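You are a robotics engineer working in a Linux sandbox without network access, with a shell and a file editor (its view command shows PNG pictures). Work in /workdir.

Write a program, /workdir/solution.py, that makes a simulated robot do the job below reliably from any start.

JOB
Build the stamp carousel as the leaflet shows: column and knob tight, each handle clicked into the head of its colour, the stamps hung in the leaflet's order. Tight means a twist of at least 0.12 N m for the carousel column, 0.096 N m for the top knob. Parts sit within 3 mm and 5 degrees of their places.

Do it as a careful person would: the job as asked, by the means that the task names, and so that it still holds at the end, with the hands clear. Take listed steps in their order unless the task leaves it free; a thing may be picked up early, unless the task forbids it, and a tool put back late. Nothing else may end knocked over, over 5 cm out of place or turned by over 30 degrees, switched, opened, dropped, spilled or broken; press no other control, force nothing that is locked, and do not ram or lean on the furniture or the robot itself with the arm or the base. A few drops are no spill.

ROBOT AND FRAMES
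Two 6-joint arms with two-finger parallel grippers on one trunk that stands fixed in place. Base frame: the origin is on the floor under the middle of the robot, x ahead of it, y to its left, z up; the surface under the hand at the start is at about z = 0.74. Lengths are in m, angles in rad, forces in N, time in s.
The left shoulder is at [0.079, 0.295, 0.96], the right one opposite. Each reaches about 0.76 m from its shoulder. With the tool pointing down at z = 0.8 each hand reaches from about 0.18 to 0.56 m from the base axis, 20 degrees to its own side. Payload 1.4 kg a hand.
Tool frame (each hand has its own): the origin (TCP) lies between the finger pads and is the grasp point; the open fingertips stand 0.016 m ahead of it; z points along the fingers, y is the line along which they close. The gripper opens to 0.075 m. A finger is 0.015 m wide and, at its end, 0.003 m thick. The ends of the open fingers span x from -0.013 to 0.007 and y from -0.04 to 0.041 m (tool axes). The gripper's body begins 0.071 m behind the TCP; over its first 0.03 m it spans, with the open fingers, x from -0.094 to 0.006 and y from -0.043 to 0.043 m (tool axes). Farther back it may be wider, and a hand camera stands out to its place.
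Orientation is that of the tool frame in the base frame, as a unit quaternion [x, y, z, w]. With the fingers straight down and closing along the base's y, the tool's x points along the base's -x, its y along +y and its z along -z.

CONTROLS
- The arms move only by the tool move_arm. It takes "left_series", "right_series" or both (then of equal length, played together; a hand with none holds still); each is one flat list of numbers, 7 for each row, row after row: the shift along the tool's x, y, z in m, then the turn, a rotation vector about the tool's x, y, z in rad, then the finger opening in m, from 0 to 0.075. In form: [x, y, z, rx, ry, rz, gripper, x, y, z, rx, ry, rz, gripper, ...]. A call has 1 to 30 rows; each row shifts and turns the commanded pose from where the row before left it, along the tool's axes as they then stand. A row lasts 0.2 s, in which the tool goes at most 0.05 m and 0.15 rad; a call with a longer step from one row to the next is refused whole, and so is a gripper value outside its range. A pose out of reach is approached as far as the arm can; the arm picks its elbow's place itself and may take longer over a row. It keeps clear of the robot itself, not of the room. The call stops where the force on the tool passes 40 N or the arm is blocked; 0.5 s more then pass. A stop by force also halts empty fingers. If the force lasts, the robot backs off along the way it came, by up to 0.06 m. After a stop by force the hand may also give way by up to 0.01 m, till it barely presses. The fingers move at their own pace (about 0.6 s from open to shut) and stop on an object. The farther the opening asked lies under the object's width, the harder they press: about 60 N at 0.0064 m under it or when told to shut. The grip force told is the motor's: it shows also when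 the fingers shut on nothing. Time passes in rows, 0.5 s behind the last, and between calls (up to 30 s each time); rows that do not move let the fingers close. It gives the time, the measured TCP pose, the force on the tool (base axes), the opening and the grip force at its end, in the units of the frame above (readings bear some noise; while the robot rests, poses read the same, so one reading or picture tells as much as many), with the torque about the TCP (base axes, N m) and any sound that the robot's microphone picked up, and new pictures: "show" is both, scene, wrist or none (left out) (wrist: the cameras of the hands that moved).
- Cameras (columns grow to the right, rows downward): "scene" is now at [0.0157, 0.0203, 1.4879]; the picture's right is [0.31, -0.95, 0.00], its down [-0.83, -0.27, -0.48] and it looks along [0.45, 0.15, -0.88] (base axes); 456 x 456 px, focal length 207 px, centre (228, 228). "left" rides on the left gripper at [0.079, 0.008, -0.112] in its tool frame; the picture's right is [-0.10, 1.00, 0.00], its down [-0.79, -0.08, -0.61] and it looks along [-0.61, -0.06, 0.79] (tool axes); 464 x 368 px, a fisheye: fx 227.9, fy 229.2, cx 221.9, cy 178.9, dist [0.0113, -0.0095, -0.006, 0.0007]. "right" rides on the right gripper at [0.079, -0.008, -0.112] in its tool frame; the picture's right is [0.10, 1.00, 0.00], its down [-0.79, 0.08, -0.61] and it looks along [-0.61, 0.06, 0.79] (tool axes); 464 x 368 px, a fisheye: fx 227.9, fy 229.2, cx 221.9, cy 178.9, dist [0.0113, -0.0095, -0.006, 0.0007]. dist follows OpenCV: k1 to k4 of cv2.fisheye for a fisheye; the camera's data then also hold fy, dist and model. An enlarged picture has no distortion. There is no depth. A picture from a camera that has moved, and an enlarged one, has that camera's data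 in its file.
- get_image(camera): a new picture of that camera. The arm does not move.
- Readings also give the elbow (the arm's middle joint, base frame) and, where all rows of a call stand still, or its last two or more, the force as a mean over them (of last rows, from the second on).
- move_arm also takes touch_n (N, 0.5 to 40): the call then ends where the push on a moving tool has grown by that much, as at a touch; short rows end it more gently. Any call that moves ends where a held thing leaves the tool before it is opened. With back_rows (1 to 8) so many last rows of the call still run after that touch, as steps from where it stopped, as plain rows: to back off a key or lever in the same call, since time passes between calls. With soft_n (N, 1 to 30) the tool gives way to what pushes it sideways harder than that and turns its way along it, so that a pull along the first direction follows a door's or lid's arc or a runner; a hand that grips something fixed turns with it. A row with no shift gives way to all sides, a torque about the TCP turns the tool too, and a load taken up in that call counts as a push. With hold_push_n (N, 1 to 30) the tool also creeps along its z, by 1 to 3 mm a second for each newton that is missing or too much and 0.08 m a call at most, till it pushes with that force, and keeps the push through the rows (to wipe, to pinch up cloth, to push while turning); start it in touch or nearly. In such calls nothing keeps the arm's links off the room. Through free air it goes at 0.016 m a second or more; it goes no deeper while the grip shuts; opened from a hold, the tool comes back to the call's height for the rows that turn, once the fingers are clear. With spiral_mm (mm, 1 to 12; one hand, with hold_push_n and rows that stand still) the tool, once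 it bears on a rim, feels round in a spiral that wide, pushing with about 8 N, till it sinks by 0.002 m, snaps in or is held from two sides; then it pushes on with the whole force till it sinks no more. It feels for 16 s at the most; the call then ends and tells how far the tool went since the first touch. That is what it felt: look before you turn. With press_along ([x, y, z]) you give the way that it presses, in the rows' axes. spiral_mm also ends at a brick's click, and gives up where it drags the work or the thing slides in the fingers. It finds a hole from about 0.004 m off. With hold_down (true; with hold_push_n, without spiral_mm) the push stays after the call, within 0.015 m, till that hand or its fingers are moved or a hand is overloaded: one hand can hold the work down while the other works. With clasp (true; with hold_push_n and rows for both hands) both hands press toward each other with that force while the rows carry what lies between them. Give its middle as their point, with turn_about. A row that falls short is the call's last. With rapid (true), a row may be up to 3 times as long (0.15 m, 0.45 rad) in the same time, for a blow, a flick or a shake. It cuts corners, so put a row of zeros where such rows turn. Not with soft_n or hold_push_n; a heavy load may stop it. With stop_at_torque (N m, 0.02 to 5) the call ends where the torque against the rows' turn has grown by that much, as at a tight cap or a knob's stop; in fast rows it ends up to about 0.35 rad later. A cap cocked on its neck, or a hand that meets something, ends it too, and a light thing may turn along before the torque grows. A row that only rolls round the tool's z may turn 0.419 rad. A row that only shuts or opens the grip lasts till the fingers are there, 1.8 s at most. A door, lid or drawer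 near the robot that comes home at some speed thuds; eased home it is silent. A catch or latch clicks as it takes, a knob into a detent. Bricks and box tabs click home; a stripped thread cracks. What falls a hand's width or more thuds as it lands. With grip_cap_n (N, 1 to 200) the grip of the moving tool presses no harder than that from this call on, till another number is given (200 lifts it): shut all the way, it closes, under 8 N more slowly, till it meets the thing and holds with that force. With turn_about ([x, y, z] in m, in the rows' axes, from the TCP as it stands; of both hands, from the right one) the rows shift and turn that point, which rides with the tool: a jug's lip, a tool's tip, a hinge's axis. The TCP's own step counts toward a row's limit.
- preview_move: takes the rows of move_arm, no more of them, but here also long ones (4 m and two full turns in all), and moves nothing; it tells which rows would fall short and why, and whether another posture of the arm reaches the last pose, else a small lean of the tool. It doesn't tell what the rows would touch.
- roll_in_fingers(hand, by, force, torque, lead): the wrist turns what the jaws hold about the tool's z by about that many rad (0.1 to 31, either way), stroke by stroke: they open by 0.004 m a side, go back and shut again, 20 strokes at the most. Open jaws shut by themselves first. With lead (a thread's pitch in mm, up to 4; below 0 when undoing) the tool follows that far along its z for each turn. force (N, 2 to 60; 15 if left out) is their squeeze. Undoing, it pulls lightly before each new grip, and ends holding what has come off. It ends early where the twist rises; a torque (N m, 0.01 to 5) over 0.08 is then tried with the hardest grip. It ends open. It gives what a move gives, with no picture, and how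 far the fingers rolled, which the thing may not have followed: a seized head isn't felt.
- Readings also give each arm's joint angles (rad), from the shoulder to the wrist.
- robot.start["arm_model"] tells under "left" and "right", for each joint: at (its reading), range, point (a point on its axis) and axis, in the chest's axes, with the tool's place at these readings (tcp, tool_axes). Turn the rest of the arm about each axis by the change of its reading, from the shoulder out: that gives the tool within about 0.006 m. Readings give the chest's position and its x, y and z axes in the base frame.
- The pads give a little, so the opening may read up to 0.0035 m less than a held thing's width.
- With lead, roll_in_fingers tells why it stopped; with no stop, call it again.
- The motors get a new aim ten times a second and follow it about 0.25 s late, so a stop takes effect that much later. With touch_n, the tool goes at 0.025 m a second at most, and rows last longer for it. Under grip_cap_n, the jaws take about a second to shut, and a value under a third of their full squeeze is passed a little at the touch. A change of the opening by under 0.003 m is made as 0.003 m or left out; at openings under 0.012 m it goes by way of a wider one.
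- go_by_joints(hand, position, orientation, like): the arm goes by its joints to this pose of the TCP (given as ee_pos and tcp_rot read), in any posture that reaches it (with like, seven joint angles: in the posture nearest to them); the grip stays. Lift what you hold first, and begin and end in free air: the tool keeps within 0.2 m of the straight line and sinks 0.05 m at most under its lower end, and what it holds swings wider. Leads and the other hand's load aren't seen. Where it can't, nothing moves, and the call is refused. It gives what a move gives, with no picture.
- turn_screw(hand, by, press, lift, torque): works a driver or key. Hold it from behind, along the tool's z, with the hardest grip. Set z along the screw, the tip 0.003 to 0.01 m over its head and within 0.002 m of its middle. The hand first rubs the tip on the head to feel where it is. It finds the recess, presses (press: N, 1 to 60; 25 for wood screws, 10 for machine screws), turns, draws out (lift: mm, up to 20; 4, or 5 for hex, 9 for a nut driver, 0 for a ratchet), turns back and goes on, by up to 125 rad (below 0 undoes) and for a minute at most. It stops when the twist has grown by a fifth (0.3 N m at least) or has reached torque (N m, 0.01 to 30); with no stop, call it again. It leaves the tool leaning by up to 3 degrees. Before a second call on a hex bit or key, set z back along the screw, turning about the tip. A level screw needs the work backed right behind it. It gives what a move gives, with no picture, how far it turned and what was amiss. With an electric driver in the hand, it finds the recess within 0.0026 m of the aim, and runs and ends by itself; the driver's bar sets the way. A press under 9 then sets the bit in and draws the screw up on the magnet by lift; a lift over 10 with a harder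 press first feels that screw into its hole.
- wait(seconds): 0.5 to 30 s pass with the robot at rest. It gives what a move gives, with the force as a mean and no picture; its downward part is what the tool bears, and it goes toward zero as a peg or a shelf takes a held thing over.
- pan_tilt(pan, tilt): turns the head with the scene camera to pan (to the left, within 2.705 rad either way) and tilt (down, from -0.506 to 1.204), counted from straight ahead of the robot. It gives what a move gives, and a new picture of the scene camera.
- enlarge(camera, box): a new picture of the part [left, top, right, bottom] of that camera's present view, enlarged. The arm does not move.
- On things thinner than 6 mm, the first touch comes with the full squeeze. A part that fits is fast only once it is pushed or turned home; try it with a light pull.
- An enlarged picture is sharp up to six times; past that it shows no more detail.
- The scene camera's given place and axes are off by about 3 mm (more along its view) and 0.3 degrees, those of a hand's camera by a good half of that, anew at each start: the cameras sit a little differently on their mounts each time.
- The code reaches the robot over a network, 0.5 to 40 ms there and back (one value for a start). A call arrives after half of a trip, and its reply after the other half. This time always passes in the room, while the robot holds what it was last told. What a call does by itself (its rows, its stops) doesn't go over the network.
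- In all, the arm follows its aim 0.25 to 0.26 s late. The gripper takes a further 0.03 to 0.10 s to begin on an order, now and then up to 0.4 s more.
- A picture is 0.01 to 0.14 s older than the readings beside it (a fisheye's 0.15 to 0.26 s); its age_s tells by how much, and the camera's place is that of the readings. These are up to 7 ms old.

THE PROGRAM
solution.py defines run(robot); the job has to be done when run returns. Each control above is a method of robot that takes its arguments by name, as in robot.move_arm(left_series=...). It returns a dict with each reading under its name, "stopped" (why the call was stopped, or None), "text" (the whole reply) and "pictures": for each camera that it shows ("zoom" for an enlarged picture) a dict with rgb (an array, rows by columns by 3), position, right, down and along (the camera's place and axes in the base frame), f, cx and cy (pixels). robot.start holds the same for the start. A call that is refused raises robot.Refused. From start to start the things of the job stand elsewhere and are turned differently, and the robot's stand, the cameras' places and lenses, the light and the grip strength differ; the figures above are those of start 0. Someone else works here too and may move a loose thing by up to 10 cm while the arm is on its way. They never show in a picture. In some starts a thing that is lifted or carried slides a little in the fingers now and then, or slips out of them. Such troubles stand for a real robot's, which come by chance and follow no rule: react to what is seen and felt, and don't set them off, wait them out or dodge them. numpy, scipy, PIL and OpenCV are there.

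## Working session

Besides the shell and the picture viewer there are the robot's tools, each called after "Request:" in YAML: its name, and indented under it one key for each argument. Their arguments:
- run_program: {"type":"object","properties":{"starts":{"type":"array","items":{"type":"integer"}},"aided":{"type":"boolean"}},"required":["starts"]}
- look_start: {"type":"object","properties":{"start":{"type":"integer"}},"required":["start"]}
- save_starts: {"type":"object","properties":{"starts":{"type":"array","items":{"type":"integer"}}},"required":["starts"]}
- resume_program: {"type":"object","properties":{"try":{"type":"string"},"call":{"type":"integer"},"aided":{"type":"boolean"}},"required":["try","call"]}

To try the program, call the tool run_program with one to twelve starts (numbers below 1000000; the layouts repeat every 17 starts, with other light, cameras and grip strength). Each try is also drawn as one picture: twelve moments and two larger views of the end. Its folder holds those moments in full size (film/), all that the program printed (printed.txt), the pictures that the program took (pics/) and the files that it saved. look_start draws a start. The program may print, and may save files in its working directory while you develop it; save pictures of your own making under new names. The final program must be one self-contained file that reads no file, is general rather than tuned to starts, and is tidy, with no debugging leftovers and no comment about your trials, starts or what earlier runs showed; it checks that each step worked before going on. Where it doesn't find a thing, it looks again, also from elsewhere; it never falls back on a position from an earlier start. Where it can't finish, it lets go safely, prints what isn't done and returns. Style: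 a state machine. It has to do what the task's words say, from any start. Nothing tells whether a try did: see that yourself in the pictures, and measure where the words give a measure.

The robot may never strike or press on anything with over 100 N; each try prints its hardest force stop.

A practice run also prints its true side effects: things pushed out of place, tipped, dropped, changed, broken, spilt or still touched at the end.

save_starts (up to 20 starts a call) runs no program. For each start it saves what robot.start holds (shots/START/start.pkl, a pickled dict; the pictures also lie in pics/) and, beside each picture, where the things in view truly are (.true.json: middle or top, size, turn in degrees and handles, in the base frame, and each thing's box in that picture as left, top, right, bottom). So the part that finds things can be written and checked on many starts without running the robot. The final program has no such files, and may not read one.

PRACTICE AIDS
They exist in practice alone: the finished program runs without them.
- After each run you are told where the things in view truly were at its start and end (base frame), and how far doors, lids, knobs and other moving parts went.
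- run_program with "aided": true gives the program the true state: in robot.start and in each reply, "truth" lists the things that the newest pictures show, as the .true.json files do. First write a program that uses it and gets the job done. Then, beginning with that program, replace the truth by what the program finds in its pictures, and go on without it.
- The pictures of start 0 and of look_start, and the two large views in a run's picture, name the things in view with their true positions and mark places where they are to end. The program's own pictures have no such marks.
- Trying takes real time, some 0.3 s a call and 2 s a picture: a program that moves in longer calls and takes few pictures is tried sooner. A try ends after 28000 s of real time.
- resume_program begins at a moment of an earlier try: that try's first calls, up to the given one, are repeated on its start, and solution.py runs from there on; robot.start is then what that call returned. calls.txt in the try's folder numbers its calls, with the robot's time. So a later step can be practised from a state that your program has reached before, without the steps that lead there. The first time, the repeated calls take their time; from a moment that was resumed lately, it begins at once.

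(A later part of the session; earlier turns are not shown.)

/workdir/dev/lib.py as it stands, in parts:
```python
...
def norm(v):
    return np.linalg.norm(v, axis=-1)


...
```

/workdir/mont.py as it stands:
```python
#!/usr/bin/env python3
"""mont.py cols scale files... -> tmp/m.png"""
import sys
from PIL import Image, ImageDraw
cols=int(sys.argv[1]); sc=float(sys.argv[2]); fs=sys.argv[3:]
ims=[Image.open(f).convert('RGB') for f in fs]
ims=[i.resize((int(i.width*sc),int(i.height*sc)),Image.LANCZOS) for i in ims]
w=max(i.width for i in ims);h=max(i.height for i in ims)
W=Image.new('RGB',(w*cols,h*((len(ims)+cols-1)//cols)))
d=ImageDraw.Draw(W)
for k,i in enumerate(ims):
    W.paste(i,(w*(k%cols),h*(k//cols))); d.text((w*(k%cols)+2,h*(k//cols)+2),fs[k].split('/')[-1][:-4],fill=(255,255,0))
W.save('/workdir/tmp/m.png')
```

View /workdir/tmp/m.png

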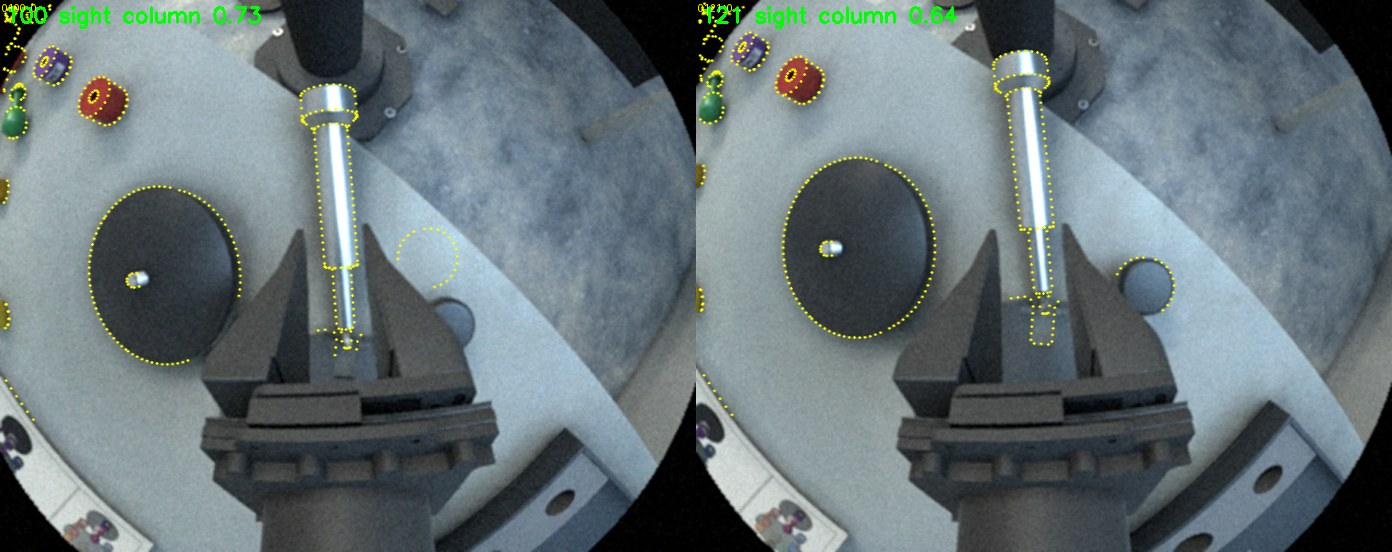

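```bash
cd /workdir/dev; python3 - <<'E'
import glob,re,numpy as np
R=[]
for d in sorted(glob.glob('/workdir/runs/05[2-7]_*')):
    try: L=open(d+'/log.txt').read().splitlines()
    except: continue
    tk=''
    for i,l in enumerate(L):
        if ' take ' in l: tk=l.strip()
        if 'took:' in l and 'settle' in L[i-1]:
            v=[float(x) for x in re.findall(r'-?\d+\.\d*',L[i-1].split(')')[1])]
            R.append((np.linalg.norm(v[:3]),d[-11:],tk[:70],v[:3]))
        if 'left the tool' in l and l.startswith('  '): print(d[-11:],l[:45].strip(),'| prev:',L[i-1].strip()[:50],'|',tk[:62])
R.sort(reverse=True);print(len(R),np.percentile([r[0] for r in R],[50,90,99]))
for r in R[:14]: print('%.1f'%r[0],*r[1:])
E
python3 summ.py '057_start[123][0-35-9]' 14 | cut -c1-150
```

```text
052_start44 [1043] STOPPED: stopped in row 8 (left hand | prev: == [1041] HANG ['purple stamp']  robot 1997 s, rea | [1030] take purple handle left grip 0 lean 20 merit -0.12 at [
052_start44 [1066] STOPPED: stopped in row 6 (left hand | prev: [1065] put purple stamp at [395.6 105.  805.2] | [1057] take purple stamp left grip 0 lean -60 merit -0.36 at [
056_start50 [944] STOPPED: stopped in row 10 (left hand | prev: [942] took: opening 25.1 (width 26.0) | [925] take green stamp left grip 0 lean 30 merit -0.28 at [562
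057_start24 [105] STOPPED: stopped in row 6 (left hand) | prev: [104] took: opening 17.3 (width 18.0) | [98] take column left grip 1 lean 60 merit -1.73 at [333.7 334
057_start24 [133] STOPPED: stopped in row 22 (left hand | prev: [132] put column at [465.7 145.5 800. ] | [119] take column left grip 0 lean 60 merit -2.77 at [332.9 33
057_start37 [449] STOPPED: stopped in row 10 (left hand | prev: [448] twist -0.90 -> 0.06 Nm [ -2.8   2.8 134.8] o | [331] take knob left grip 0 lean 0 merit -0.12 at [403.1 108. 
843 [0.87177979 1.53817854 3.4729362 ]
18.5 052_start45 [483] take red handle left grip 0 lean 50 merit -0.36 at [269.8 310.7  [9.7, -15.2, 4.0]
16.0 052_start45 [613] take red handle left grip 0 lean 50 merit -0.35 at [270.6 312.4  [10.4, -11.0, 5.3]
13.6 052_start45 [638] take red handle left grip 0 lean 50 merit -0.35 at [270.5 312.4  [5.4, -11.3, 5.2]
9.1 052_start45 [587] take red handle left grip 0 lean 50 merit -0.36 at [270.  311.   [3.3, -8.0, 2.9]
8.2 052_start45 [561] take red handle left grip 0 lean 50 merit -0.36 at [270.  310.8  [3.5, -6.8, 3.0]
8.2 052_start45 [535] take red handle left grip 0 lean 50 merit -0.36 at [269.7 310.6  [3.5, -6.7, 3.1]
6.8 057_start24 [119] take column left grip 0 lean 60 merit -2.77 at [332.9 333.7 751. [3.2, 3.1, 5.2]
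6.6 052_start45 [509] take red handle left grip 0 lean 50 merit -0.36 at [269.7 310.6  [2.1, -5.9, 2.0]
3.7 056_start50 [925] take green stamp left grip 0 lean 30 merit -0.28 at [562.3   7.4 [1.9, -0.4, 3.2]
3.1 057_start32 [814] take blue handle left grip 0 lean -60 merit -0.30 at [561.5  92. [0.6, -0.5, 3.0]
2.9 052_start43 [967] take blue handle right grip 0 lean -40 merit -0.72 at [687.3 -82 [0.5, 0.2, 2.9]
2.7 057_start26 [898] take blue handle right grip 0 lean -40 merit -0.69 at [691.  -85 [-0.7, -0.8, -2.5]
2.6 052_start42 [813] take green head right grip 0 lean 50 merit -0.59 at [ 709.8 -159 [1.3, -0.1, 2.3]
2.6 057_start19 [49] take green handle left grip 0 lean -80 merit -0.24 at [327.4 205. [2.5, -0.8, -0.3]
# 057_start17 
  [49] sought purple handle: (array([531.4, -62 , 797.5]), 'tilt 0', 'moved 0.0')
  [74] sought purple handle: (array([531.4, -62 , 797.5]), 'tilt 0', 'moved 0.0')
  [100] sought purple handle: (array([531.4, -62 , 797.5]), 'tilt 0', 'moved 0.0')
  [209] sought purple handle: (array([531.4, -62 , 797.5]), 'tilt 0', 'moved 0.0')
  [240] sought purple handle: (array([531.4, -62 , 797.5]), 'tilt 0', 'moved 0.1')
  [271] sought purple handle: (array([531.4, -62 , 797.5]), 'tilt 0', 'moved 0.0')
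  [297] sought purple handle: (array([531.4, -62 , 797.5]), 'tilt 0', 'moved 0.0')
  [434] sought purple handle: (array([531.4, -62 , 797.5]), 'tilt 0', 'moved 0.0')
  [468] confirm moved red head [-3 1.5 0 0 ]
  [468] sought purple handle: (array([531.4, -62 , 797.5]), 'tilt 0', 'moved 0.0')
  [504] sought purple handle: (array([531.4, -62 , 797.5]), 'tilt 0', 'moved 0.0')
  [517] sight orange handle 0.94 [-5.9 -3 0 -58.1]
  [528] sought purple handle: (array([531.4, -62 , 797.5]), 'tilt 0', 'moved 0.0')
  [557] sought purple handle: (array([531.4, -62 , 797.5]), 'tilt 0', 'moved 0.0') 
   [970] wheel tilt 25 stamps [0.3 0.2 0.1] [ 1.5 -0.3 0.1] [ 0.1 -0.3 0. ] [ 0.3 0.3 -0. ] [ 0.2 -0.7 0. ] [-0.7 -1.5 -0. ]
# 057_start19 
  [61] settle(7) [2.5 -0.8 -0.3 -8.4 -12.7 1.5]
  [71] sight green handle 0.94 [-4.9 -4.1 0 58.6]
  [115] locate(0) 0.87 [-3.6 0.3 1.6 3 0.7 0.2]
  [129] sight column 0.63 [0.3 2.6 0 -9.3]
  [177] hold 0.88 [-2.5 -0.3 1.6 3.2 -10.8 0 ]
  [283] locate(0) 0.96 [-2.2 -1.5 1.9 2.6 -1.2 2.2]
  [551] confirm moved red head [-2.6 -2.1 0 0 ]
  [551] confirm moved red handle [-3.3 -1.6 0 0 ]
  [625] sought purple handle: (array([433.3, -31.5, 753.6]), 'tilt 83', 'moved 9.6')
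  [729] sight yellow handle 0.70 [-6.1 -0.3 0 -3.2]
  [841] confirm moved green head [-3.3 -0.8 0 0 ]
  [841] confirm moved green handle [-3.7 0.2 0 0 ]
  [885] hold 0.50 [0.1 1.1 0 -0.4 0.6 0.5]
  [907] locate(12) 0.93 [0.7 -1.9 2.6 -2.1 -3.4 1.8] 
   [1137] wheel tilt 25 stamps [1.1 0.5 0.1] [-0.9 0.9 -0.1] [-0.1 -0.4 0. ] [ 1.4 -0.8 0.1] [-0.3 0.4 0. ] [-1.4 -0.8 0. ]
# 057_start26 
  [158] confirm moved yellow handle [4.3 -6.9 0 -70.6]
  [612] confirm moved orange stamp [4 0.9 0 0 ]
  [688] sight yellow handle 0.96 [3.9 5.1 0 68.5]
  [1046] confirm moved purple head [-2.7 -0.5 0 0 ]
  !! [1105] The stamp carousel is built. 
   [1105] wheel tilt 5 stamps [-0.5 0. 0. ] [ 0.9 0.8 -0. ] [-0.4 0.4 -0. ] [-0.2 -0.2 0. ] [-0.1 -0.1 0. ] [-0.6 1.1 -0. ]
# 057_start27 
  [343] sight knob 0.30 [0 0 0 0.]
  !! [343] Setback: the knob is not where it was
  [353] sought knob: (array([354.2, 342.4, 758 ]), 'tilt 0', 'moved 71.4')
  [592] confirm moved red head [-1.5 2.6 0 0 ]
  [643] sight orange handle 0.93 [0.9 -3.9 0 -34.9]
  [744] take yellow handle right grip 3 lean 100 merit -2.26 at [695.7 -68.2 753.6]
  [762] sight yellow handle 0.84 [1.6 6.7 0 44.7]
  [805] confirm moved yellow head [-3.7 -1.6 0 0 ]
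  [805] confirm moved yellow handle [-3.3 -1.3 0 0 ]
  [957] confirm moved blue head [-2 -3.8 0 0 ]
  [957] confirm moved blue handle [-2.1 -3.4 0 0 ]
  [1055] confirm moved purple head [-2.7 -1.8 0 0 ]
  [1055] confirm moved purple handle [-2.7 -1.5 0 0 ]
  !! [1094] The stamp carousel is built. 
   [1094] wheel tilt 10 stamps [-0.9 0.2 -0. ] [-0.3 1. -0. ] [1.1 0.3 0. ] [-0.3 0.5 -0. ] [ 0.2 0.4 -0.1] [ 1.4 -1. 0. ]
# 057_start28 
  [472] confirm moved red head [-3.9 0.9 0 0 ]
  [472] confirm moved red handle [-3.4 0.8 0 0 ]
  [526] sight orange handle 0.81 [11.6 -1.1 0 77.3]
  [538] locate(0) 0.85 [2.4 -0.2 -2.2 -5.1 -5.7 1.7]
  [620] hold 0.76 [-0.1 0.1 -2.6 0.1 -0.2 -0.1]
  [655] sight yellow handle 0.94 [6 3.3 0 61.9]
  [759] sight green handle 0.89 [-3.1 -6.1 0 -66.2]
  [841] sought purple handle: (array([305.6, -27.6, 753.6]), 'tilt 83', 'moved 9.1')
  [880] hold 0.77 [-0.9 0.1 2.4 -0.1 176.8 0.2]
  [890] lower 19.7 entered at attempt 3
  [978] confirm moved purple head [-2.5 -2.8 0 0 ]
  !! [1014] The stamp carousel is built. 
   [1014] wheel tilt 16 stamps [-0.8 0.2 0. ] [ 1. -0.9 0.1] [-0.6 -1.5 0.1] [-0.2 0.1 -0. ] [-0.7 0.1 0. ] [ 0.3 1.2 -0. ]
# 057_start29 
  [154] sought red handle: (array([601.8, 174.2, 753.6]), 'tilt 83', 'moved 29.7')
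  [168] sight column 0.82 [-2.1 1.4 0 0 ]
  [293] sight foot 1.00 [0.4 3.7 0 0 ]
  [568] confirm moved red head [-2.7 2.6 0 0 ]
  [568] confirm moved red handle [-2.8 2.5 0 0 ]
  [667] confirm moved orange head [-3.4 0.4 0 0 ]
  [720] sight yellow handle 0.95 [-2 2 0 25.6]
  [768] confirm moved yellow head [-2 2.9 0 0 ]
  [768] confirm moved yellow handle [-1.5 3.1 0 0 ]
  [820] sight green handle 0.92 [-5.5 3.3 0 65.8]
  [1087] sight purple handle 0.93 [-4.7 -1.9 0 -56.7]
  !! [1160] The stamp carousel is built. 
   [1160] wheel tilt 10 stamps [-1. 0.3 0. ] [-0.3 1.2 -0. ] [1.4 0.2 0. ] [ 1.1 -0.5 0. ] [-1.2 -1.2 0.1] [-1. 0.1 0. ]
# 057_start30 
  [51] sight column 0.71 [3.1 2.9 0 -21.1]
  [66] sight column 0.97 [-0.6 -6 0 0 ]
  [106] sought yellow handle: (array([452.3, 22.9, 753.6]), 'tilt 83', 'moved 9.3')
  [106] sought purple handle: (array([628.8, 183.5, 753.6]), 'tilt 83', 'moved 9.0')
  [319] sight knob 0.89 [-2.9 0.2 0 0 ]
  [529] confirm moved red head [-2.6 2.6 0 0 ]
  [529] confirm moved red handle [-2.8 2.5 0 0 ]
  [576] hold 0.79 [-5.6 0.3 11.7 0 -63.2 0 ]
  [581] sight orange head 0.68 [-10.9 -9.4 0 -0.4]
  [603] sight orange head 0.53 [0.4 -1.6 0 -4 ]
  [621] sight orange head 0.58 [0 -0.9 0 -9.2]
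  [641] sight orange head 0.55 [0.3 0 0 -13.2]
  [659] sight orange head 0.55 [0.6 0.2 0 -8.3]
  !! [675] Setback: the orange handle does not go onto the orange head 
   [1177] wheel tilt 11 stamps [0.8 0.2 0. ] [0.6 1.2 0. ] [-0. -0.7 0. ] [-0.1 0.1 0. ] [-0.3 -0.7 -0. ] [-1.7 -0.5 0. ]
# 057_start31 
  [246] sought collar: (array([541.7, 215.4, 745.5]), 'tilt 0', 'moved 0.0')
  [510] sight orange handle 0.56 [-0.4 0.3 0 27.4]
  [519] hold 0.67 [-0.6 0 3.7 0.1 -249.1 -0.2]
  !! [519] Setback: the orange handle has slid in the fingers
  [527] STOPPED REACH: clock: 1100.7
  !! [528] Setback: the right arm stopped: a pose is out of reach
  [530] STOPPED REACH: clock: 1103.2
  !! [531] Setback: the right arm stopped: a pose is out of reach
  [542] confirm moved orange handle [-3.4 -1.9 0 44.7]
  [558] sight orange handle 0.90 [-2.4 5.2 0 -49.5]
  [659] sight yellow handle 0.87 [-2.8 -3.1 0 30.2]
  [705] confirm moved yellow head [-3.2 -0.9 0 0 ]
  [705] confirm moved yellow handle [-3.8 -0.2 0 0 ]
  [763] confirm moved green handle [-7.8 -0.5 0 59.7] 
   [1049] wheel tilt 19 stamps [ 0.4 -0. 0.1] [ 0.2 -0. 0. ] [-0.5 0.3 -0. ] [-0.7 0.3 0. ] [ 1.1 -0.3 -0. ] [-1.5 0.7 0. ]
# 057_start32 
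  [108] confirm moved yellow handle [8.1 0.6 0 -63 ]
  [548] sight orange handle 0.88 [-2.5 0.8 0 -18.1]
  [590] confirm moved orange head [-3.7 1.7 0 0 ]
  [590] confirm moved orange handle [-3.3 1.7 0 0 ]
  [643] hold 0.45 [-0.4 0.4 0 -0.2 0.1 0.2]
  [665] confirm moved yellow head [-0.8 2.8 0 0 ]
  [665] confirm moved yellow handle [-0.6 3 0 0 ]
  [757] take green handle left grip 0 lean 40 merit -2.55 at [634.7 91.2 806.7]
  [814] confirm moved blue handle [-7 -3.9 0 69 ]
  [832] sight blue handle 0.94 [-4.8 2.3 0 -46.2]
  [930] sight purple handle 0.90 [3.1 -1.8 0 10.6]
  [975] confirm moved purple head [-3 2.1 0 0 ]
  !! [1013] The stamp carousel is built. 
   [1013] wheel tilt 2 stamps [-0.7 0.7 -0. ] [-0.1 0.8 -0. ] [ 0.9 0.3 -0. ] [-0.3 -1.2 0.1] [-0.1 0.3 0. ] [-0.2 0.5 0. ]
# 057_start33 
  [51] sight knob 0.30 [0 0 0 0.]
  !! [51] Setback: the knob is not where it was
  [61] sought knob: (array([341.4, 357.3, 758 ]), 'tilt 0', 'moved 62.2')
  [332] lower 138.0 entered at attempt 4
  [514] confirm moved red head [-1.1 -3.1 0 0 ]
  [634] sought blue handle: (array([324.6, -18.8, 753.6]), 'tilt 83', 'moved 9.1')
  [688] sight yellow handle 0.93 [2.8 -6.3 0 -58.2]
  [809] sight green handle 0.92 [-5.5 -2.9 0 -56.8]
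  [847] confirm moved green head [-3.6 -0.7 0 0 ]
  [847] confirm moved green handle [-2.6 -0.5 0 0 ]
  [945] confirm moved blue head [-3.9 1.7 0 0 ]
  [1004] sight purple handle 0.88 [3.3 -6.2 0 62.8]
  !! [1087] The stamp carousel is built. 
   [1087] wheel tilt 6 stamps [-0.4 -0. 0. ] [ 1.1 -0.1 0. ] [ 0.1 -0.2 0. ] [-0.9 -0.1 0. ] [ 0.5 0.3 -0. ] [-0.9 -1.1 0. ]
# 057_start37 
  [449] STOPPED: stopped in row 10 (left hand): the held thing left the tool; the commanded pose is no
  !! [450] Setback: the left arm stopped: stopped in row 10 (left hand): the held thing left the tool;
  [568] confirm moved red head [-2.8 -0.7 0 0 ]
  [568] confirm moved red handle [-3.1 -0.4 0 0 ]
  [599] confirm moved yellow handle [-7.6 -2.7 0 65.6]
  [614] sight orange handle 0.93 [-6.8 0.9 0 -61.5]
  [655] confirm moved orange head [-2.4 -3.8 0 0 ]
  [655] confirm moved orange handle [-2.4 -3.4 0 0 ]
  [733] sight yellow handle 0.90 [-5.4 2.8 0 -62.1]
  [780] confirm moved yellow head [-2.8 3 0 0 ]
  [780] confirm moved yellow handle [-2.5 3.2 0 0 ]
  [830] hold 0.82 [-5.3 0.2 13.3 0 -62.4 0 ]
  [835] sight green head 0.84 [-8.4 -12 0 -0.5]
  !! [1142] The stamp carousel is built. 
   [1142] wheel tilt 1 stamps [-1.3 0.3 -0. ] [-0.3 0.2 -0. ] [ 0.6 -0.3 0. ] [-1.3 0.3 0. ] [-0.3 0.6 -0. ] [-1.6 1. -0. ]
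```

```bash
cd /workdir/runs; awk '/\[925\] take/,/\[945\]/' 056_start50/log.txt | cut -c1-140; awk '$1>=926 && $1<=943' 056_start50/moves.txt | cut -c1-170;  awk '/\[814\] take/,/took/' 057_start32/log.txt | cut -c1-140; awk '$1>=815 && $1<=828' 057_start32/moves.txt | cut -c1-170; echo; awk '/\[44[0-9]\]/,/\[480\]/' 057_start37/log.txt | cut -c1-140 | head -40
```

```text
  [925] take green stamp left grip 0 lean 30 merit -0.28 at [562.3   7.4 805.2]
  [928] locate(0) 0.88 [-1.1  2.   1.  -1.6  0.  -0.8]
  [928] sight green stamp 0.85 [ 1.2  1.7 -0.  -0. ]
  [933] settle(4) [  0.6   0.9   1.6  -5.6   8.5 -12.3]
  [941] settle(7) [ 1.9 -0.4  3.2 -7.1  3.4 -5.2]
  [942] took: opening 25.1 (width 26.0)
  [944] STOPPED: stopped in row 10 (left hand): the held thing left the tool; the commanded pose is now the measured one
!! [945] Setback: the left arm stopped: stopped in row 10 (left hand): the held thing left the tool; the commanded pose is now the measured 
926 l 1810.2 rows 20 a [-0.53, 0.84, 1.18, 0.61, -0.0, 0.03] short [  0.9  -7.3  15.3 -10.4  -1.2 -12.2] pull [  8.4 -16.3  18.9 -18.1  -0.4 -10.9] 
929 l 1814.1 rows 5 a [-0.52, 0.93, 1.11, 0.59, -0.0, 0.02] short [ -7.8  -3.8  13.1 -11.    0.4  -1.4] pull [  1.1 -13.5  17.3 -18.5   0.8  -0.9] 
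930 l 1815.5 rows 1 a [-0.53, 0.93, 1.11, 0.59, -0.0, 0.02] short [-1.2  0.5  4.4 -0.5  0.9  0.9] pull [ 6.7 -9.6  9.5 -8.9  1.2  1.3] 
931 l 1816.8 rows 1 a [-0.53, 0.93, 1.11, 0.6, -0.01, 0.01] short [-1.9 -0.2  5.7 -7.1  0.3  2.6] pull [  5.9 -10.3  11.3 -14.9   0.7   3. ] 
932 l 1818.1 rows 1 a [-0.53, 0.93, 1.11, 0.6, -0.01, 0.01] short [-1.8  0.3  7.  -7.9 -2.7  0.5] pull [  6.   -9.8  12.5 -15.7  -1.6   1.3] 
933 l 1819.5 rows 1 a [-0.52, 0.93, 1.11, 0.6, -0.02, 0.0] short [-1.4 -0.1  7.4 -8.8 -0.8  2. ] pull [  6.4 -10.1  12.9 -16.5  -0.5   2.8] 
934 l 1821.8 rows 6 a [-0.53, 1.0, 1.04, 0.58, -0.01, 0.01] short [ -4.8  -8.9  24.6 -12.6   2.3   4.8] pull [  3.5 -18.7  28.6 -19.9   2.2   5.1] 
935 l 1823.2 rows 1 a [-0.52, 1.0, 1.05, 0.58, -0.02, 0.0] short [-3.3 -9.4 13.3 -6.7 -3.4  5.7] pull [  4.9 -19.2  17.9 -14.6  -2.2   6. ] 
936 l 1824.5 rows 1 a [-0.53, 1.0, 1.06, 0.57, -0.01, 0.01] short [-2.8 -5.9  7.5 -4.2  3.   2.4] pull [  5.2 -17.4  13.  -12.4   2.4   3.6] 
937 l 1825.9 rows 1 a [-0.53, 1.0, 1.03, 0.59, -0.01, 0.01] short [ -1.8   0.   22.1 -12.8  -4.5   2.8] pull [  5.9 -12.8  26.9 -20.   -2.8   4.6] 
938 l 1827.2 rows 1 a [-0.52, 1.0, 1.04, 0.59, -0.03, 0.01] short [-2.8  0.9 16.1 -9.   6.   0. ] pull [  5.  -12.   22.2 -17.7   4.8   2.3] 
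939 l 1828.6 rows 1 a [-0.53, 1.0, 1.04, 0.59, -0.0, 0.01] short [-1.3 -0.7 12.5 -6.5  1.1  1.2] pull [  6.4 -13.5  18.8 -15.4   1.6   3.5] 
940 l 1829.9 rows 1 a [-0.53, 1.0, 1.04, 0.59, -0.0, 0.01] short [-1.2  0.6 10.5 -6.3 -3.6 -0.4] pull [  6.3 -12.2  16.9 -15.3  -1.7   2.2] 
941 l 1831.3 rows 1 a [-0.53, 1.0, 1.04, 0.59, -0.02, 0.01] short [-1.7  0.  11.4 -6.5  2.2 -0.7] pull [  5.9 -12.8  17.7 -15.5   2.3   1.8] 
943 l 1834.5 rows 5 a [-0.52, 1.0, 0.97, 0.67, -0.01, 0.01] short [ -2.3 -16.4  24.8 -24.8  -4.5   0.3] pull [  5.7 -26.   28.7 -31.   -3.1   0.7] 
  [814] take blue handle left grip 0 lean -60 merit -0.30 at [561.5  92.6 753.6]
  [816] locate(0) 0.94 [-0.4 -0.3 -0.5  1.1 -0.7 -1.9]
  [816] sight blue handle 0.97 [-0.2 -0.6  0.   9.9]
  [818] settle(1) [-0.5 -0.4 -0.1 -7.2 -0.7 -2.3]
  [822] settle(3) [  0.6  -0.5   3.   -5.7  -7.6 -10.5]
  [823] took: opening 25.1 (width 26.0)
815 l 1559.7 rows 21 a [-0.35, 0.97, 1.12, 0.74, -0.26, -0.65] short [ 1.2 -3.   4.6  5.1  3.8  5.7] pull [ 3.3 -8.8  6.  -1.   6.1  6.7] 
817 l 1562.8 rows 5 a [-0.36, 1.03, 1.09, 0.7, -0.25, -0.63] short [-1.3  4.5 -3.7  9.4 -2.2  4.7] pull [ 1.2 -2.1 -1.6  3.2  1.   5.9] 
818 l 1564.1 rows 1 a [-0.36, 1.03, 1.1, 0.7, -0.26, -0.62] short [-0.  -0.  -0.1 -1.1  3.6  2.2] pull [ 2.2 -6.   1.6 -6.3  5.9  3.9] 
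819 l 1566.3 rows 5 a [-0.37, 1.09, 1.06, 0.67, -0.24, -0.61] short [-0.3 10.2 -7.1 10.5 -5.7 -2.1] pull [ 2.1  3.4 -5.   4.7 -2.2 -0.1] 
820 l 1567.6 rows 1 a [-0.37, 1.09, 1.06, 0.68, -0.24, -0.61] short [-1.2  6.9  0.6 -2.  -5.5 -0.1] pull [ 1.3  0.3  2.2 -7.1 -2.   1.8] 
821 l 1568.9 rows 1 a [-0.37, 1.09, 1.06, 0.68, -0.26, -0.62] short [ 0.2  6.1 -0.3  1.   4.1  6. ] pull [ 2.4  0.9  1.5 -4.7  5.7  7.3] 
822 l 1570.3 rows 1 a [-0.37, 1.09, 1.06, 0.68, -0.25, -0.62] short [ 0.2  7.3 -2.  -0.3  0.4 -0.8] pull [ 2.4  3.1 -0.2 -5.8  3.   1.9] 
824 l 1573.5 rows 5 a [-0.37, 1.05, 1.03, 0.74, -0.25, -0.62] short [-1.3  0.3 10.  -7.2  0.1  0.8] pull [  1.3  -5.8  11.1 -12.    2.9   2.6] 
826 l 1581.3 rows 30 a [-0.6, 0.69, 1.69, 0.8, 0.41, 1.65] short [ 0.4  6.9 -7.5  9.1 -4.8  1.7] pull [ 2.6  1.4 -4.9  3.4  0.8  3.4] 
828 l 1584.8 rows 6 a [-0.6, 0.74, 1.7, 0.75, 0.41, 1.66] short [-1.4  4.8 -6.8 -4.9 -1.2 -1.7] pull [ 1.1 -0.3 -4.5 -7.1  3.7  0.4] 

  [441] twist -1.30 -> 0.17 Nm [  0.6   0.4 133.4] open 26.9
  [443] twist 1.85 -> 0.03 Nm [  0.2   0.9 134.4] open 41.9
  [444] lower 133.4 () -> [  0.6   0.9 134.4] [1.6 3.4] from [  0.9  -0.3 134.4] [3.1 3.6]
  [446] twist 0.90 -> 0.13 Nm [ -0.5  -0.2 134.1] open 26.6
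  [447] twist 0.00 -> 0.16 Nm [ -0.6   0.7 134.3] open 26.6
  [448] twist -0.90 -> 0.06 Nm [ -2.8   2.8 134.8] open 26.5
  [449] STOPPED: stopped in row 10 (left hand): the held thing left the tool; the commanded pose is now the measured one
!! [450] Setback: the left arm stopped: stopped in row 10 (left hand): the held thing left the tool; the commanded pose is now the measured 
== [450] RECOVER ['knob']  robot 960 s, real 1435 s
== [453] LOOK ['knob']  robot 965 s, real 1439 s
  [463] sight foot 0.82 [-0.2  0.4  0.  -5.3]
== [463] TIGHTEN ['knob']  robot 972 s, real 1451 s
  [463] take knob left grip 0 lean 0 merit -0.67 at [448.  300.5 917.4]
  [465] locate(0) 0.86 [-0.4  0.   0.3 -0.5  0.3  0.4]
  [465] sight knob 0.86 [ 0. -0. -0. -0.]
  [468] settle(2) [ 0.7  0.   0.9 -4.8 -3.3  2.6]
  [471] settle(2) [-0.6 -0.3  0.3 -6.3  0.5 -0.7]
  [472] took: opening 27.4 (width 29.4)
  [474] twist 1.85 -> 0.01 Nm [  0.3   0.4 137.4] open 41.4
  [475] lower 137.3 () -> [  0.5   0.2 137.4] [-1.5 -1.3] from [  0.3  -0.4 137.4] [-0.8 -2.8]
  [477] twist 0.90 -> 0.26 Nm [  1.2   1.3 137.5] open 28.2
  [479] twist -1.00 -> 0.04 Nm [ -0.5  -0.2 136.9] open 41.2
  [480] lower 137.5 () -> [ -0.7  -0.3 136.8] [2.3 3.4] from [ -0.1  -0.5 136.9] [1.  4.4]
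```

```bash
cd /workdir/runs; awk '/\[56[0-9]\]/,/\[700\]/' 057_start30/log.txt | cut -c1-150 | head -70; echo; awk '/\[508\]/,/\[545\]/' 057_start31/log.txt | cut -c1-150 | grep -v "^left\|^right" | head -50;  awk '$1>=518 && $1<=533' 057_start31/moves.txt | cut -c1-170; python3 /workdir/mont.py 3 0.8 057_start30/v/0576_0.jpg 057_start30/v/0581_1.jpg 057_start30/v/0641_1.jpg
```

```text
  [567] sight foot 0.88 [ 0.6  0.2 -0.  -1.2]
  [567] wheel tilt 56 stamps [1.  0.1 0. ]
== [567] JOIN ['orange stamp']  robot 1144 s, real 1592 s
  [567] take orange head right grip 0 lean 50 merit -0.36 at [ 698.6 -194.   752. ]
  [569] locate(0) 0.88 [ 0.  -0.5 -0.   2.4  0.7 -2.4]
  [569] sight orange head 0.78 [ 0.5  0.1 -0.   0. ]
  [571] settle(1) [ 0.4 -0.6  1.2 -2.2 -4.8  0.3]
  [572] settle(0) [-0.3  0.2  1.1  0.9  0.5 -0.6]
  [573] took: opening 29.0 (width 30.0)
  [574] put orange head at [443.3 151.5 752. ]
  [576] locate(0) 0.84 [ 0.6 -0.2  0.7  1.2 -1.4 -1. ]
  [576] hold 0.79 [ -5.6   0.3  11.7  -0.  -63.2   0. ]
  [581] locate(0) 0.82 [ 0.1 -0.1 -0.1 -3.   1.7 -1.1]
  [581] sight orange head 0.68 [-10.9  -9.4  -0.   -0.4]
== [581] LOOK ['orange stamp']  robot 1203 s, real 1691 s
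  [591] sight foot 0.91 [ 0.1 -0.  -0.   0.1]
  [591] wheel tilt 58 stamps [1.  0.2 0. ]
  [591] confirm moved orange head [ 1.1  1.2  0.  -0.1]
== [591] JOIN ['orange stamp']  robot 1210 s, real 1702 s
  [591] take orange handle right grip 0 lean 60 merit -0.37 at [461.7 -65.4 753.6]
  [593] locate(0) 0.92 [-0.5 -0.  -0.2 -0.9  1.4  0.5]
  [593] sight orange handle 0.95 [ -0.5   0.1  -0.  -12.2]
  [595] settle(1) [ 0.2  0.   0.8 -1.1 -1.7  0.2]
  [597] settle(1) [-0.   0.2  0.5 -4.3  2.6 -6. ]
  [598] took: opening 25.2 (width 26.0)
  [602] locate(0) 0.77 [ 0.6 -0.7  0.6 -1.9  0.7 -3.2]
  [603] hold 0.91 [ 1.  -0.1  0.   0.  -0.8 -0. ]
  [603] sight orange head 0.53 [ 0.4 -1.6 -0.  -4. ]
  [604] lower 28.7 () -> [-1.6 -2.1 27.3] [-50.  -39.4] from [ 0.2  3.8 31.2] [-48.6 -43.2]
  [609] lower 19.7 (1.0,) -> [-2.6  0.8 23.2] [-50.9 -45.4] from [-1.4  0.3 23.4] [-53.4 -43.5]
  [610] lower 28.7 () -> [-3.2 -0.1 27.6] [-46.5 -40.4] from [ 0.5  2.7 23.2] [-50.9 -45.4]
  [618] lower 19.7 (1.0,) -> [-1.6 -2.1 23.3] [-46.7 -41.4] from [-3.3  1.1 23. ] [-42.9 -35.7]
  [619] lower 28.7 () -> [-0.5 -1.5 29.3] [-56.  -41.3] from [-2.3  1.3 23.3] [-46.7 -41.4]
  [620] locate(0) 0.84 [-0.7  0.1 -0.3 -0.8  0.8  2.3]
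  [621] hold 0.92 [ 0.   0.3  0.   0.2 -0.7 -0.4]
  [621] sight orange head 0.58 [-0.  -0.9 -0.  -9.2]
  [622] lower 28.7 () -> [-1.2 -2.2 28.7] [-49.1 -43.1] from [-0.7  1.5 29. ] [-55.7 -41.5]
  [629] lower 19.7 (1.0,) -> [-0.   0.3 23.2] [-56.4 -46.9] from [-1.3  1.1 23. ] [-52.5 -44.2]
  [630] lower 28.7 () -> [-1.4 -1.1 29.7] [-50. -42.] from [ 0.3  0.1 23.2] [-56.4 -46.9]
  [638] lower 19.7 (1.0,) -> [-1.1 -1.8 23.3] [-47.9 -39.8] from [-4.9  1.4 22.8] [-39.8 -31.9]
  [639] lower 28.7 () -> [-1.9 -0.9 28. ] [-51.8 -36.7] from [-1.9  0.8 23.3] [-47.9 -39.8]
  [640] locate(0) 0.79 [ 0.4 -1.1  0.1  2.1 -1.1 -0.6]
  [641] hold 0.84 [-0.1 -0.1 -0.   0.3  1.  -0.4]
  [641] sight orange head 0.55 [  0.3   0.   -0.  -13.2]
  [642] lower 28.7 () -> [-1.9 -1.6 28.5] [-52.3 -38.4] from [-2.   1.3 28.1] [-53.2 -37.7]
  [646] lower 19.7 (1.0,) -> [-1.3  2.3 23.3] [-56.5 -54.1] from [ 1.   0.8 23. ] [-60.9 -47.5]
  [647] lower 28.7 () -> [-2.  -2.1 27.6] [-54.2 -37. ] from [ 2.1  1.6 23.3] [-56.5 -54.1]
  [656] lower 19.7 (1.0,) -> [-2.1  1.4 23.1] [-54.5 -47.8] from [-1.2  2.8 22.9] [-55.1 -39.4]
  [657] lower 28.7 () -> [-1.7  0.2 29. ] [-59.1 -43.3] from [ 1.2  2.2 23.1] [-54.5 -47.8]
  [658] locate(0) 0.78 [ 0.3 -0.2 -0.3  0.6  0.2 -1.3]
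  [659] hold 0.91 [ 0.   0.2 -0.4 -0.  21.5  0.1]
  [659] sight orange head 0.55 [ 0.6  0.2 -0.  -8.3]
  [660] lower 28.7 () -> [-2.5 -0.2 28. ] [-60.8 -39.9] from [-1.6  2.2 28.6] [-55.8 -22.6]
  [670] lower 19.7 (1.0,) -> [ 1.5 -1.5 23.1] [-59.4 -46.6] from [-3.5 -2.  22.7] [-59.8 -39. ]
  [671] lower 28.7 () -> [-1.5 -2.  27.1] [-51.7 -37.1] from [-1.2 -1.7 23.1] [-59.4 -46.6]
  [675] lower 19.7 (1.0,) -> [-0.9  0.9 23.6] [-58.6 -51. ] from [ 3.4  1.2 24.5] [-70.3 -51.4]
!! [675] Setback: the orange handle does not go onto the orange head
== [675] RECOVER ['orange stamp']  robot 1368 s, real 1916 s
  [676] put orange handle at [366.8 -49.  753.6]
  [678] locate(0) 0.87 [ 0.2 -2.1  1.  -3.4  1.4 -3.2]
  [678] hold 1.00 [ 0.3 -0.2 -0.  -0.   0.1  0.1]
  [683] locate(0) 0.81 [-0.4  0.   0.1  0.4  0.6 -1.6]
  [683] sight orange handle 0.97 [ 0.4  1.2  0.  -3. ]
== [683] LOOK ['orange stamp']  robot 1387 s, real 1943 s
  [694] sight foot 0.90 [ 0. -0. -0. -0.]
  [694] wheel tilt 59 stamps [1.  0.2 0. ]
  [694] confirm moved orange head [0.2 5.3 0.  0.9]
== [694] JOIN ['orange stamp']  robot 1397 s, real 1960 s
  [694] take orange handle right grip 0 lean 50 merit -0.38 at [366.6 -49.4 753.6]
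  [697] locate(0) 0.95 [ 0.7 -1.  -0.7 -0.8 -0.3 -1.3]

  [508] sight foot 0.87 [ 0.4 -0.1 -0.  -0.2]
  [508] wheel tilt 49 stamps [ 0.7 -0.2  0. ]
== [508] JOIN ['orange stamp']  robot 1052 s, real 1603 s
  [508] take orange handle right grip 1 lean 60 merit -0.54 at [ 269.9 -172.8  753.6]
  [510] locate(0) 0.64 [ 0.6 -1.1 -0.3 -3.1 -0.6 -0.8]
  [510] locate(12) 0.69 [ 1.  -1.  -0.4 -3.  -0.3  2.9]
  [510] sight orange handle 0.56 [-0.4  0.3  0.  27.4]
  [512] settle(1) [ 0.4  0.7 -0.1  2.3 -0.  -1.7]
  [513] settle(0) [-0.   0.  -0.5 -2.2 -3.9 -1.7]
  [514] took: opening 25.2 (width 26.0)
  [518] locate(0) 0.88 [ 0.7 -0.3  0.6  1.5 -3.2 -1.3]
  [519] hold 0.67 [  -0.6    0.     3.7    0.1 -249.1   -0.2]
!! [519] Setback: the orange handle has slid in the fingers
== [519] RECOVER ['orange stamp']  robot 1080 s, real 1643 s
  [520] put orange handle at [333.5  44.6 753.6]
  [523] locate(0) 0.88 [ 0.1 -0.7  0.1  0.5  0.9 -2.8]
  [523] hold 0.85 [ 0.   0.2 -0.   0.1  0.  -0.1]
  [527] STOPPED REACH: clock: 1100.7
!! [528] Setback: the right arm stopped: a pose is out of reach
== [528] RECOVER ['orange stamp']  robot 1102 s, real 1672 s
  [530] STOPPED REACH: clock: 1103.2
!! [531] Setback: the right arm stopped: a pose is out of reach
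== [531] RECOVER ['orange stamp']  robot 1104 s, real 1674 s
== [531] LOOK ['orange stamp']  robot 1104 s, real 1674 s
  [542] sight foot 0.88 [ 0.1  0.1 -0.  -0. ]
  [542] wheel tilt 50 stamps [ 0.7 -0.2  0. ]
  [542] confirm moved orange handle [-3.4 -1.9 -0.  44.7]
== [542] JOIN ['orange stamp']  robot 1113 s, real 1688 s
  [542] take orange handle left grip 0 lean -80 merit -0.09 at [327.7  44.2 753.8]
  [544] locate(0) 0.92 [ 0.6  0.7 -0.2  1.   0.9 -1.2]
  [544] sight orange handle 0.88 [ 0.1 -0.4 -0.   1. ]
  [547] settle(2) [-0.9  0.3  1.2  0.   1.6 -4. ]
  [549] settle(1) [ 0.5  0.6  0.4 -3.3  0.5 -4.7]
  [550] took: opening 25.7 (width 26.0)
  [551] put orange handle at [333.5  25.6 753.6]
  [553] locate(0) 0.92 [ 0.2  1.5 -0.3 -2.  -3.   1.1]
  [553] hold 0.97 [ 0.3  0.1  0.  -0.   0.1 -0.1]
  [558] locate(0) 0.86 [ 0.3  0.2  0.6  0.2 -0.1 -1.4]
  [558] sight orange handle 0.90 [ -2.4   5.2  -0.  -49.5]
== [558] LOOK ['orange stamp']  robot 1161 s, real 1750 s
  [568] sight foot 0.88 [ 0.   0.1 -0.  -0. ]
  [568] wheel tilt 51 stamps [ 0.7 -0.3  0. ]
== [568] JOIN ['orange stamp']  robot 1168 s, real 1763 s
  [568] take orange handle left grip 0 lean 60 merit -0.36 at [330.6  31.2 753.6]
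  [571] locate(0) 0.92 [ 0.9  2.4 -0.2  0.   1.3  1.7]
  [571] sight orange handle 0.93 [ 0.  -0.1 -0.   2.7]
  [575] settle(3) [ 0.4 -0.1  0.1 -1.4 -7.8 -5.4]
  [578] settle(2) [-0.5 -0.1 -0.1  0.4 -2.1  5.3]
  [579] took: opening 25.2 (width 26.0)
  [583] locate(0) 0.92 [ 0.2  1.1  1.  -2.  -0.4  3.5]
520 r 1083.3 rows 1 a [0.29, 0.41, 2.23, 0.05, 0.98, 1.02] short [ 0.2  0.4  0.8 -7.8  1.  -3.8] pull [ 2.3 -1.9 -1.6 -8.3  7.7 -0.5] 
522 r 1092.8 rows 31 a [1.26, 0.98, 1.4, 0.91, -0.61, 1.31] short [-7.   0.8  0.6  3.2 -4.5 10.1] pull [-1.7 -2.8 -1.7  2.4 -1.8 11.7] 
524 r 1096.2 rows 6 a [1.26, 1.03, 1.4, 0.87, -0.61, 1.3] short [ 0.1 -2.2  5.8 -7.   2.9  5.1] pull [ 2.1 -5.4  3.4 -6.4  4.5  6.8] 
525 r 1097.4 rows 1 a [1.26, 1.03, 1.4, 0.87, -0.61, 1.3] short [-0.1  0.5 -0.1  0.7 -0.3 -1. ] pull [ 1.9 -3.  -2.3  0.3  1.7  1.8] 
533 r 1112.3 rows 33 a [-0.55, -0.1, 1.75, 1.35, -0.0, 0.0] short [ 1.9 -3.8  0.8 -2.1  1.6 -3.3] pull [ 3.4 -4.6 -2.1 -2.6  3.2 -0.1] Traceback (most recent call last):
  File "/workdir/mont.py", line 6, in <module>
    ims=[Image.open(f).convert('RGB') for f in fs]
         ~~~~~~~~~~^^^
    fp = builtins.open(filename, "rb")
FileNotFoundError: [Errno 2] No such file or directory: '057_start30/v/0581_1.jpg'
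```

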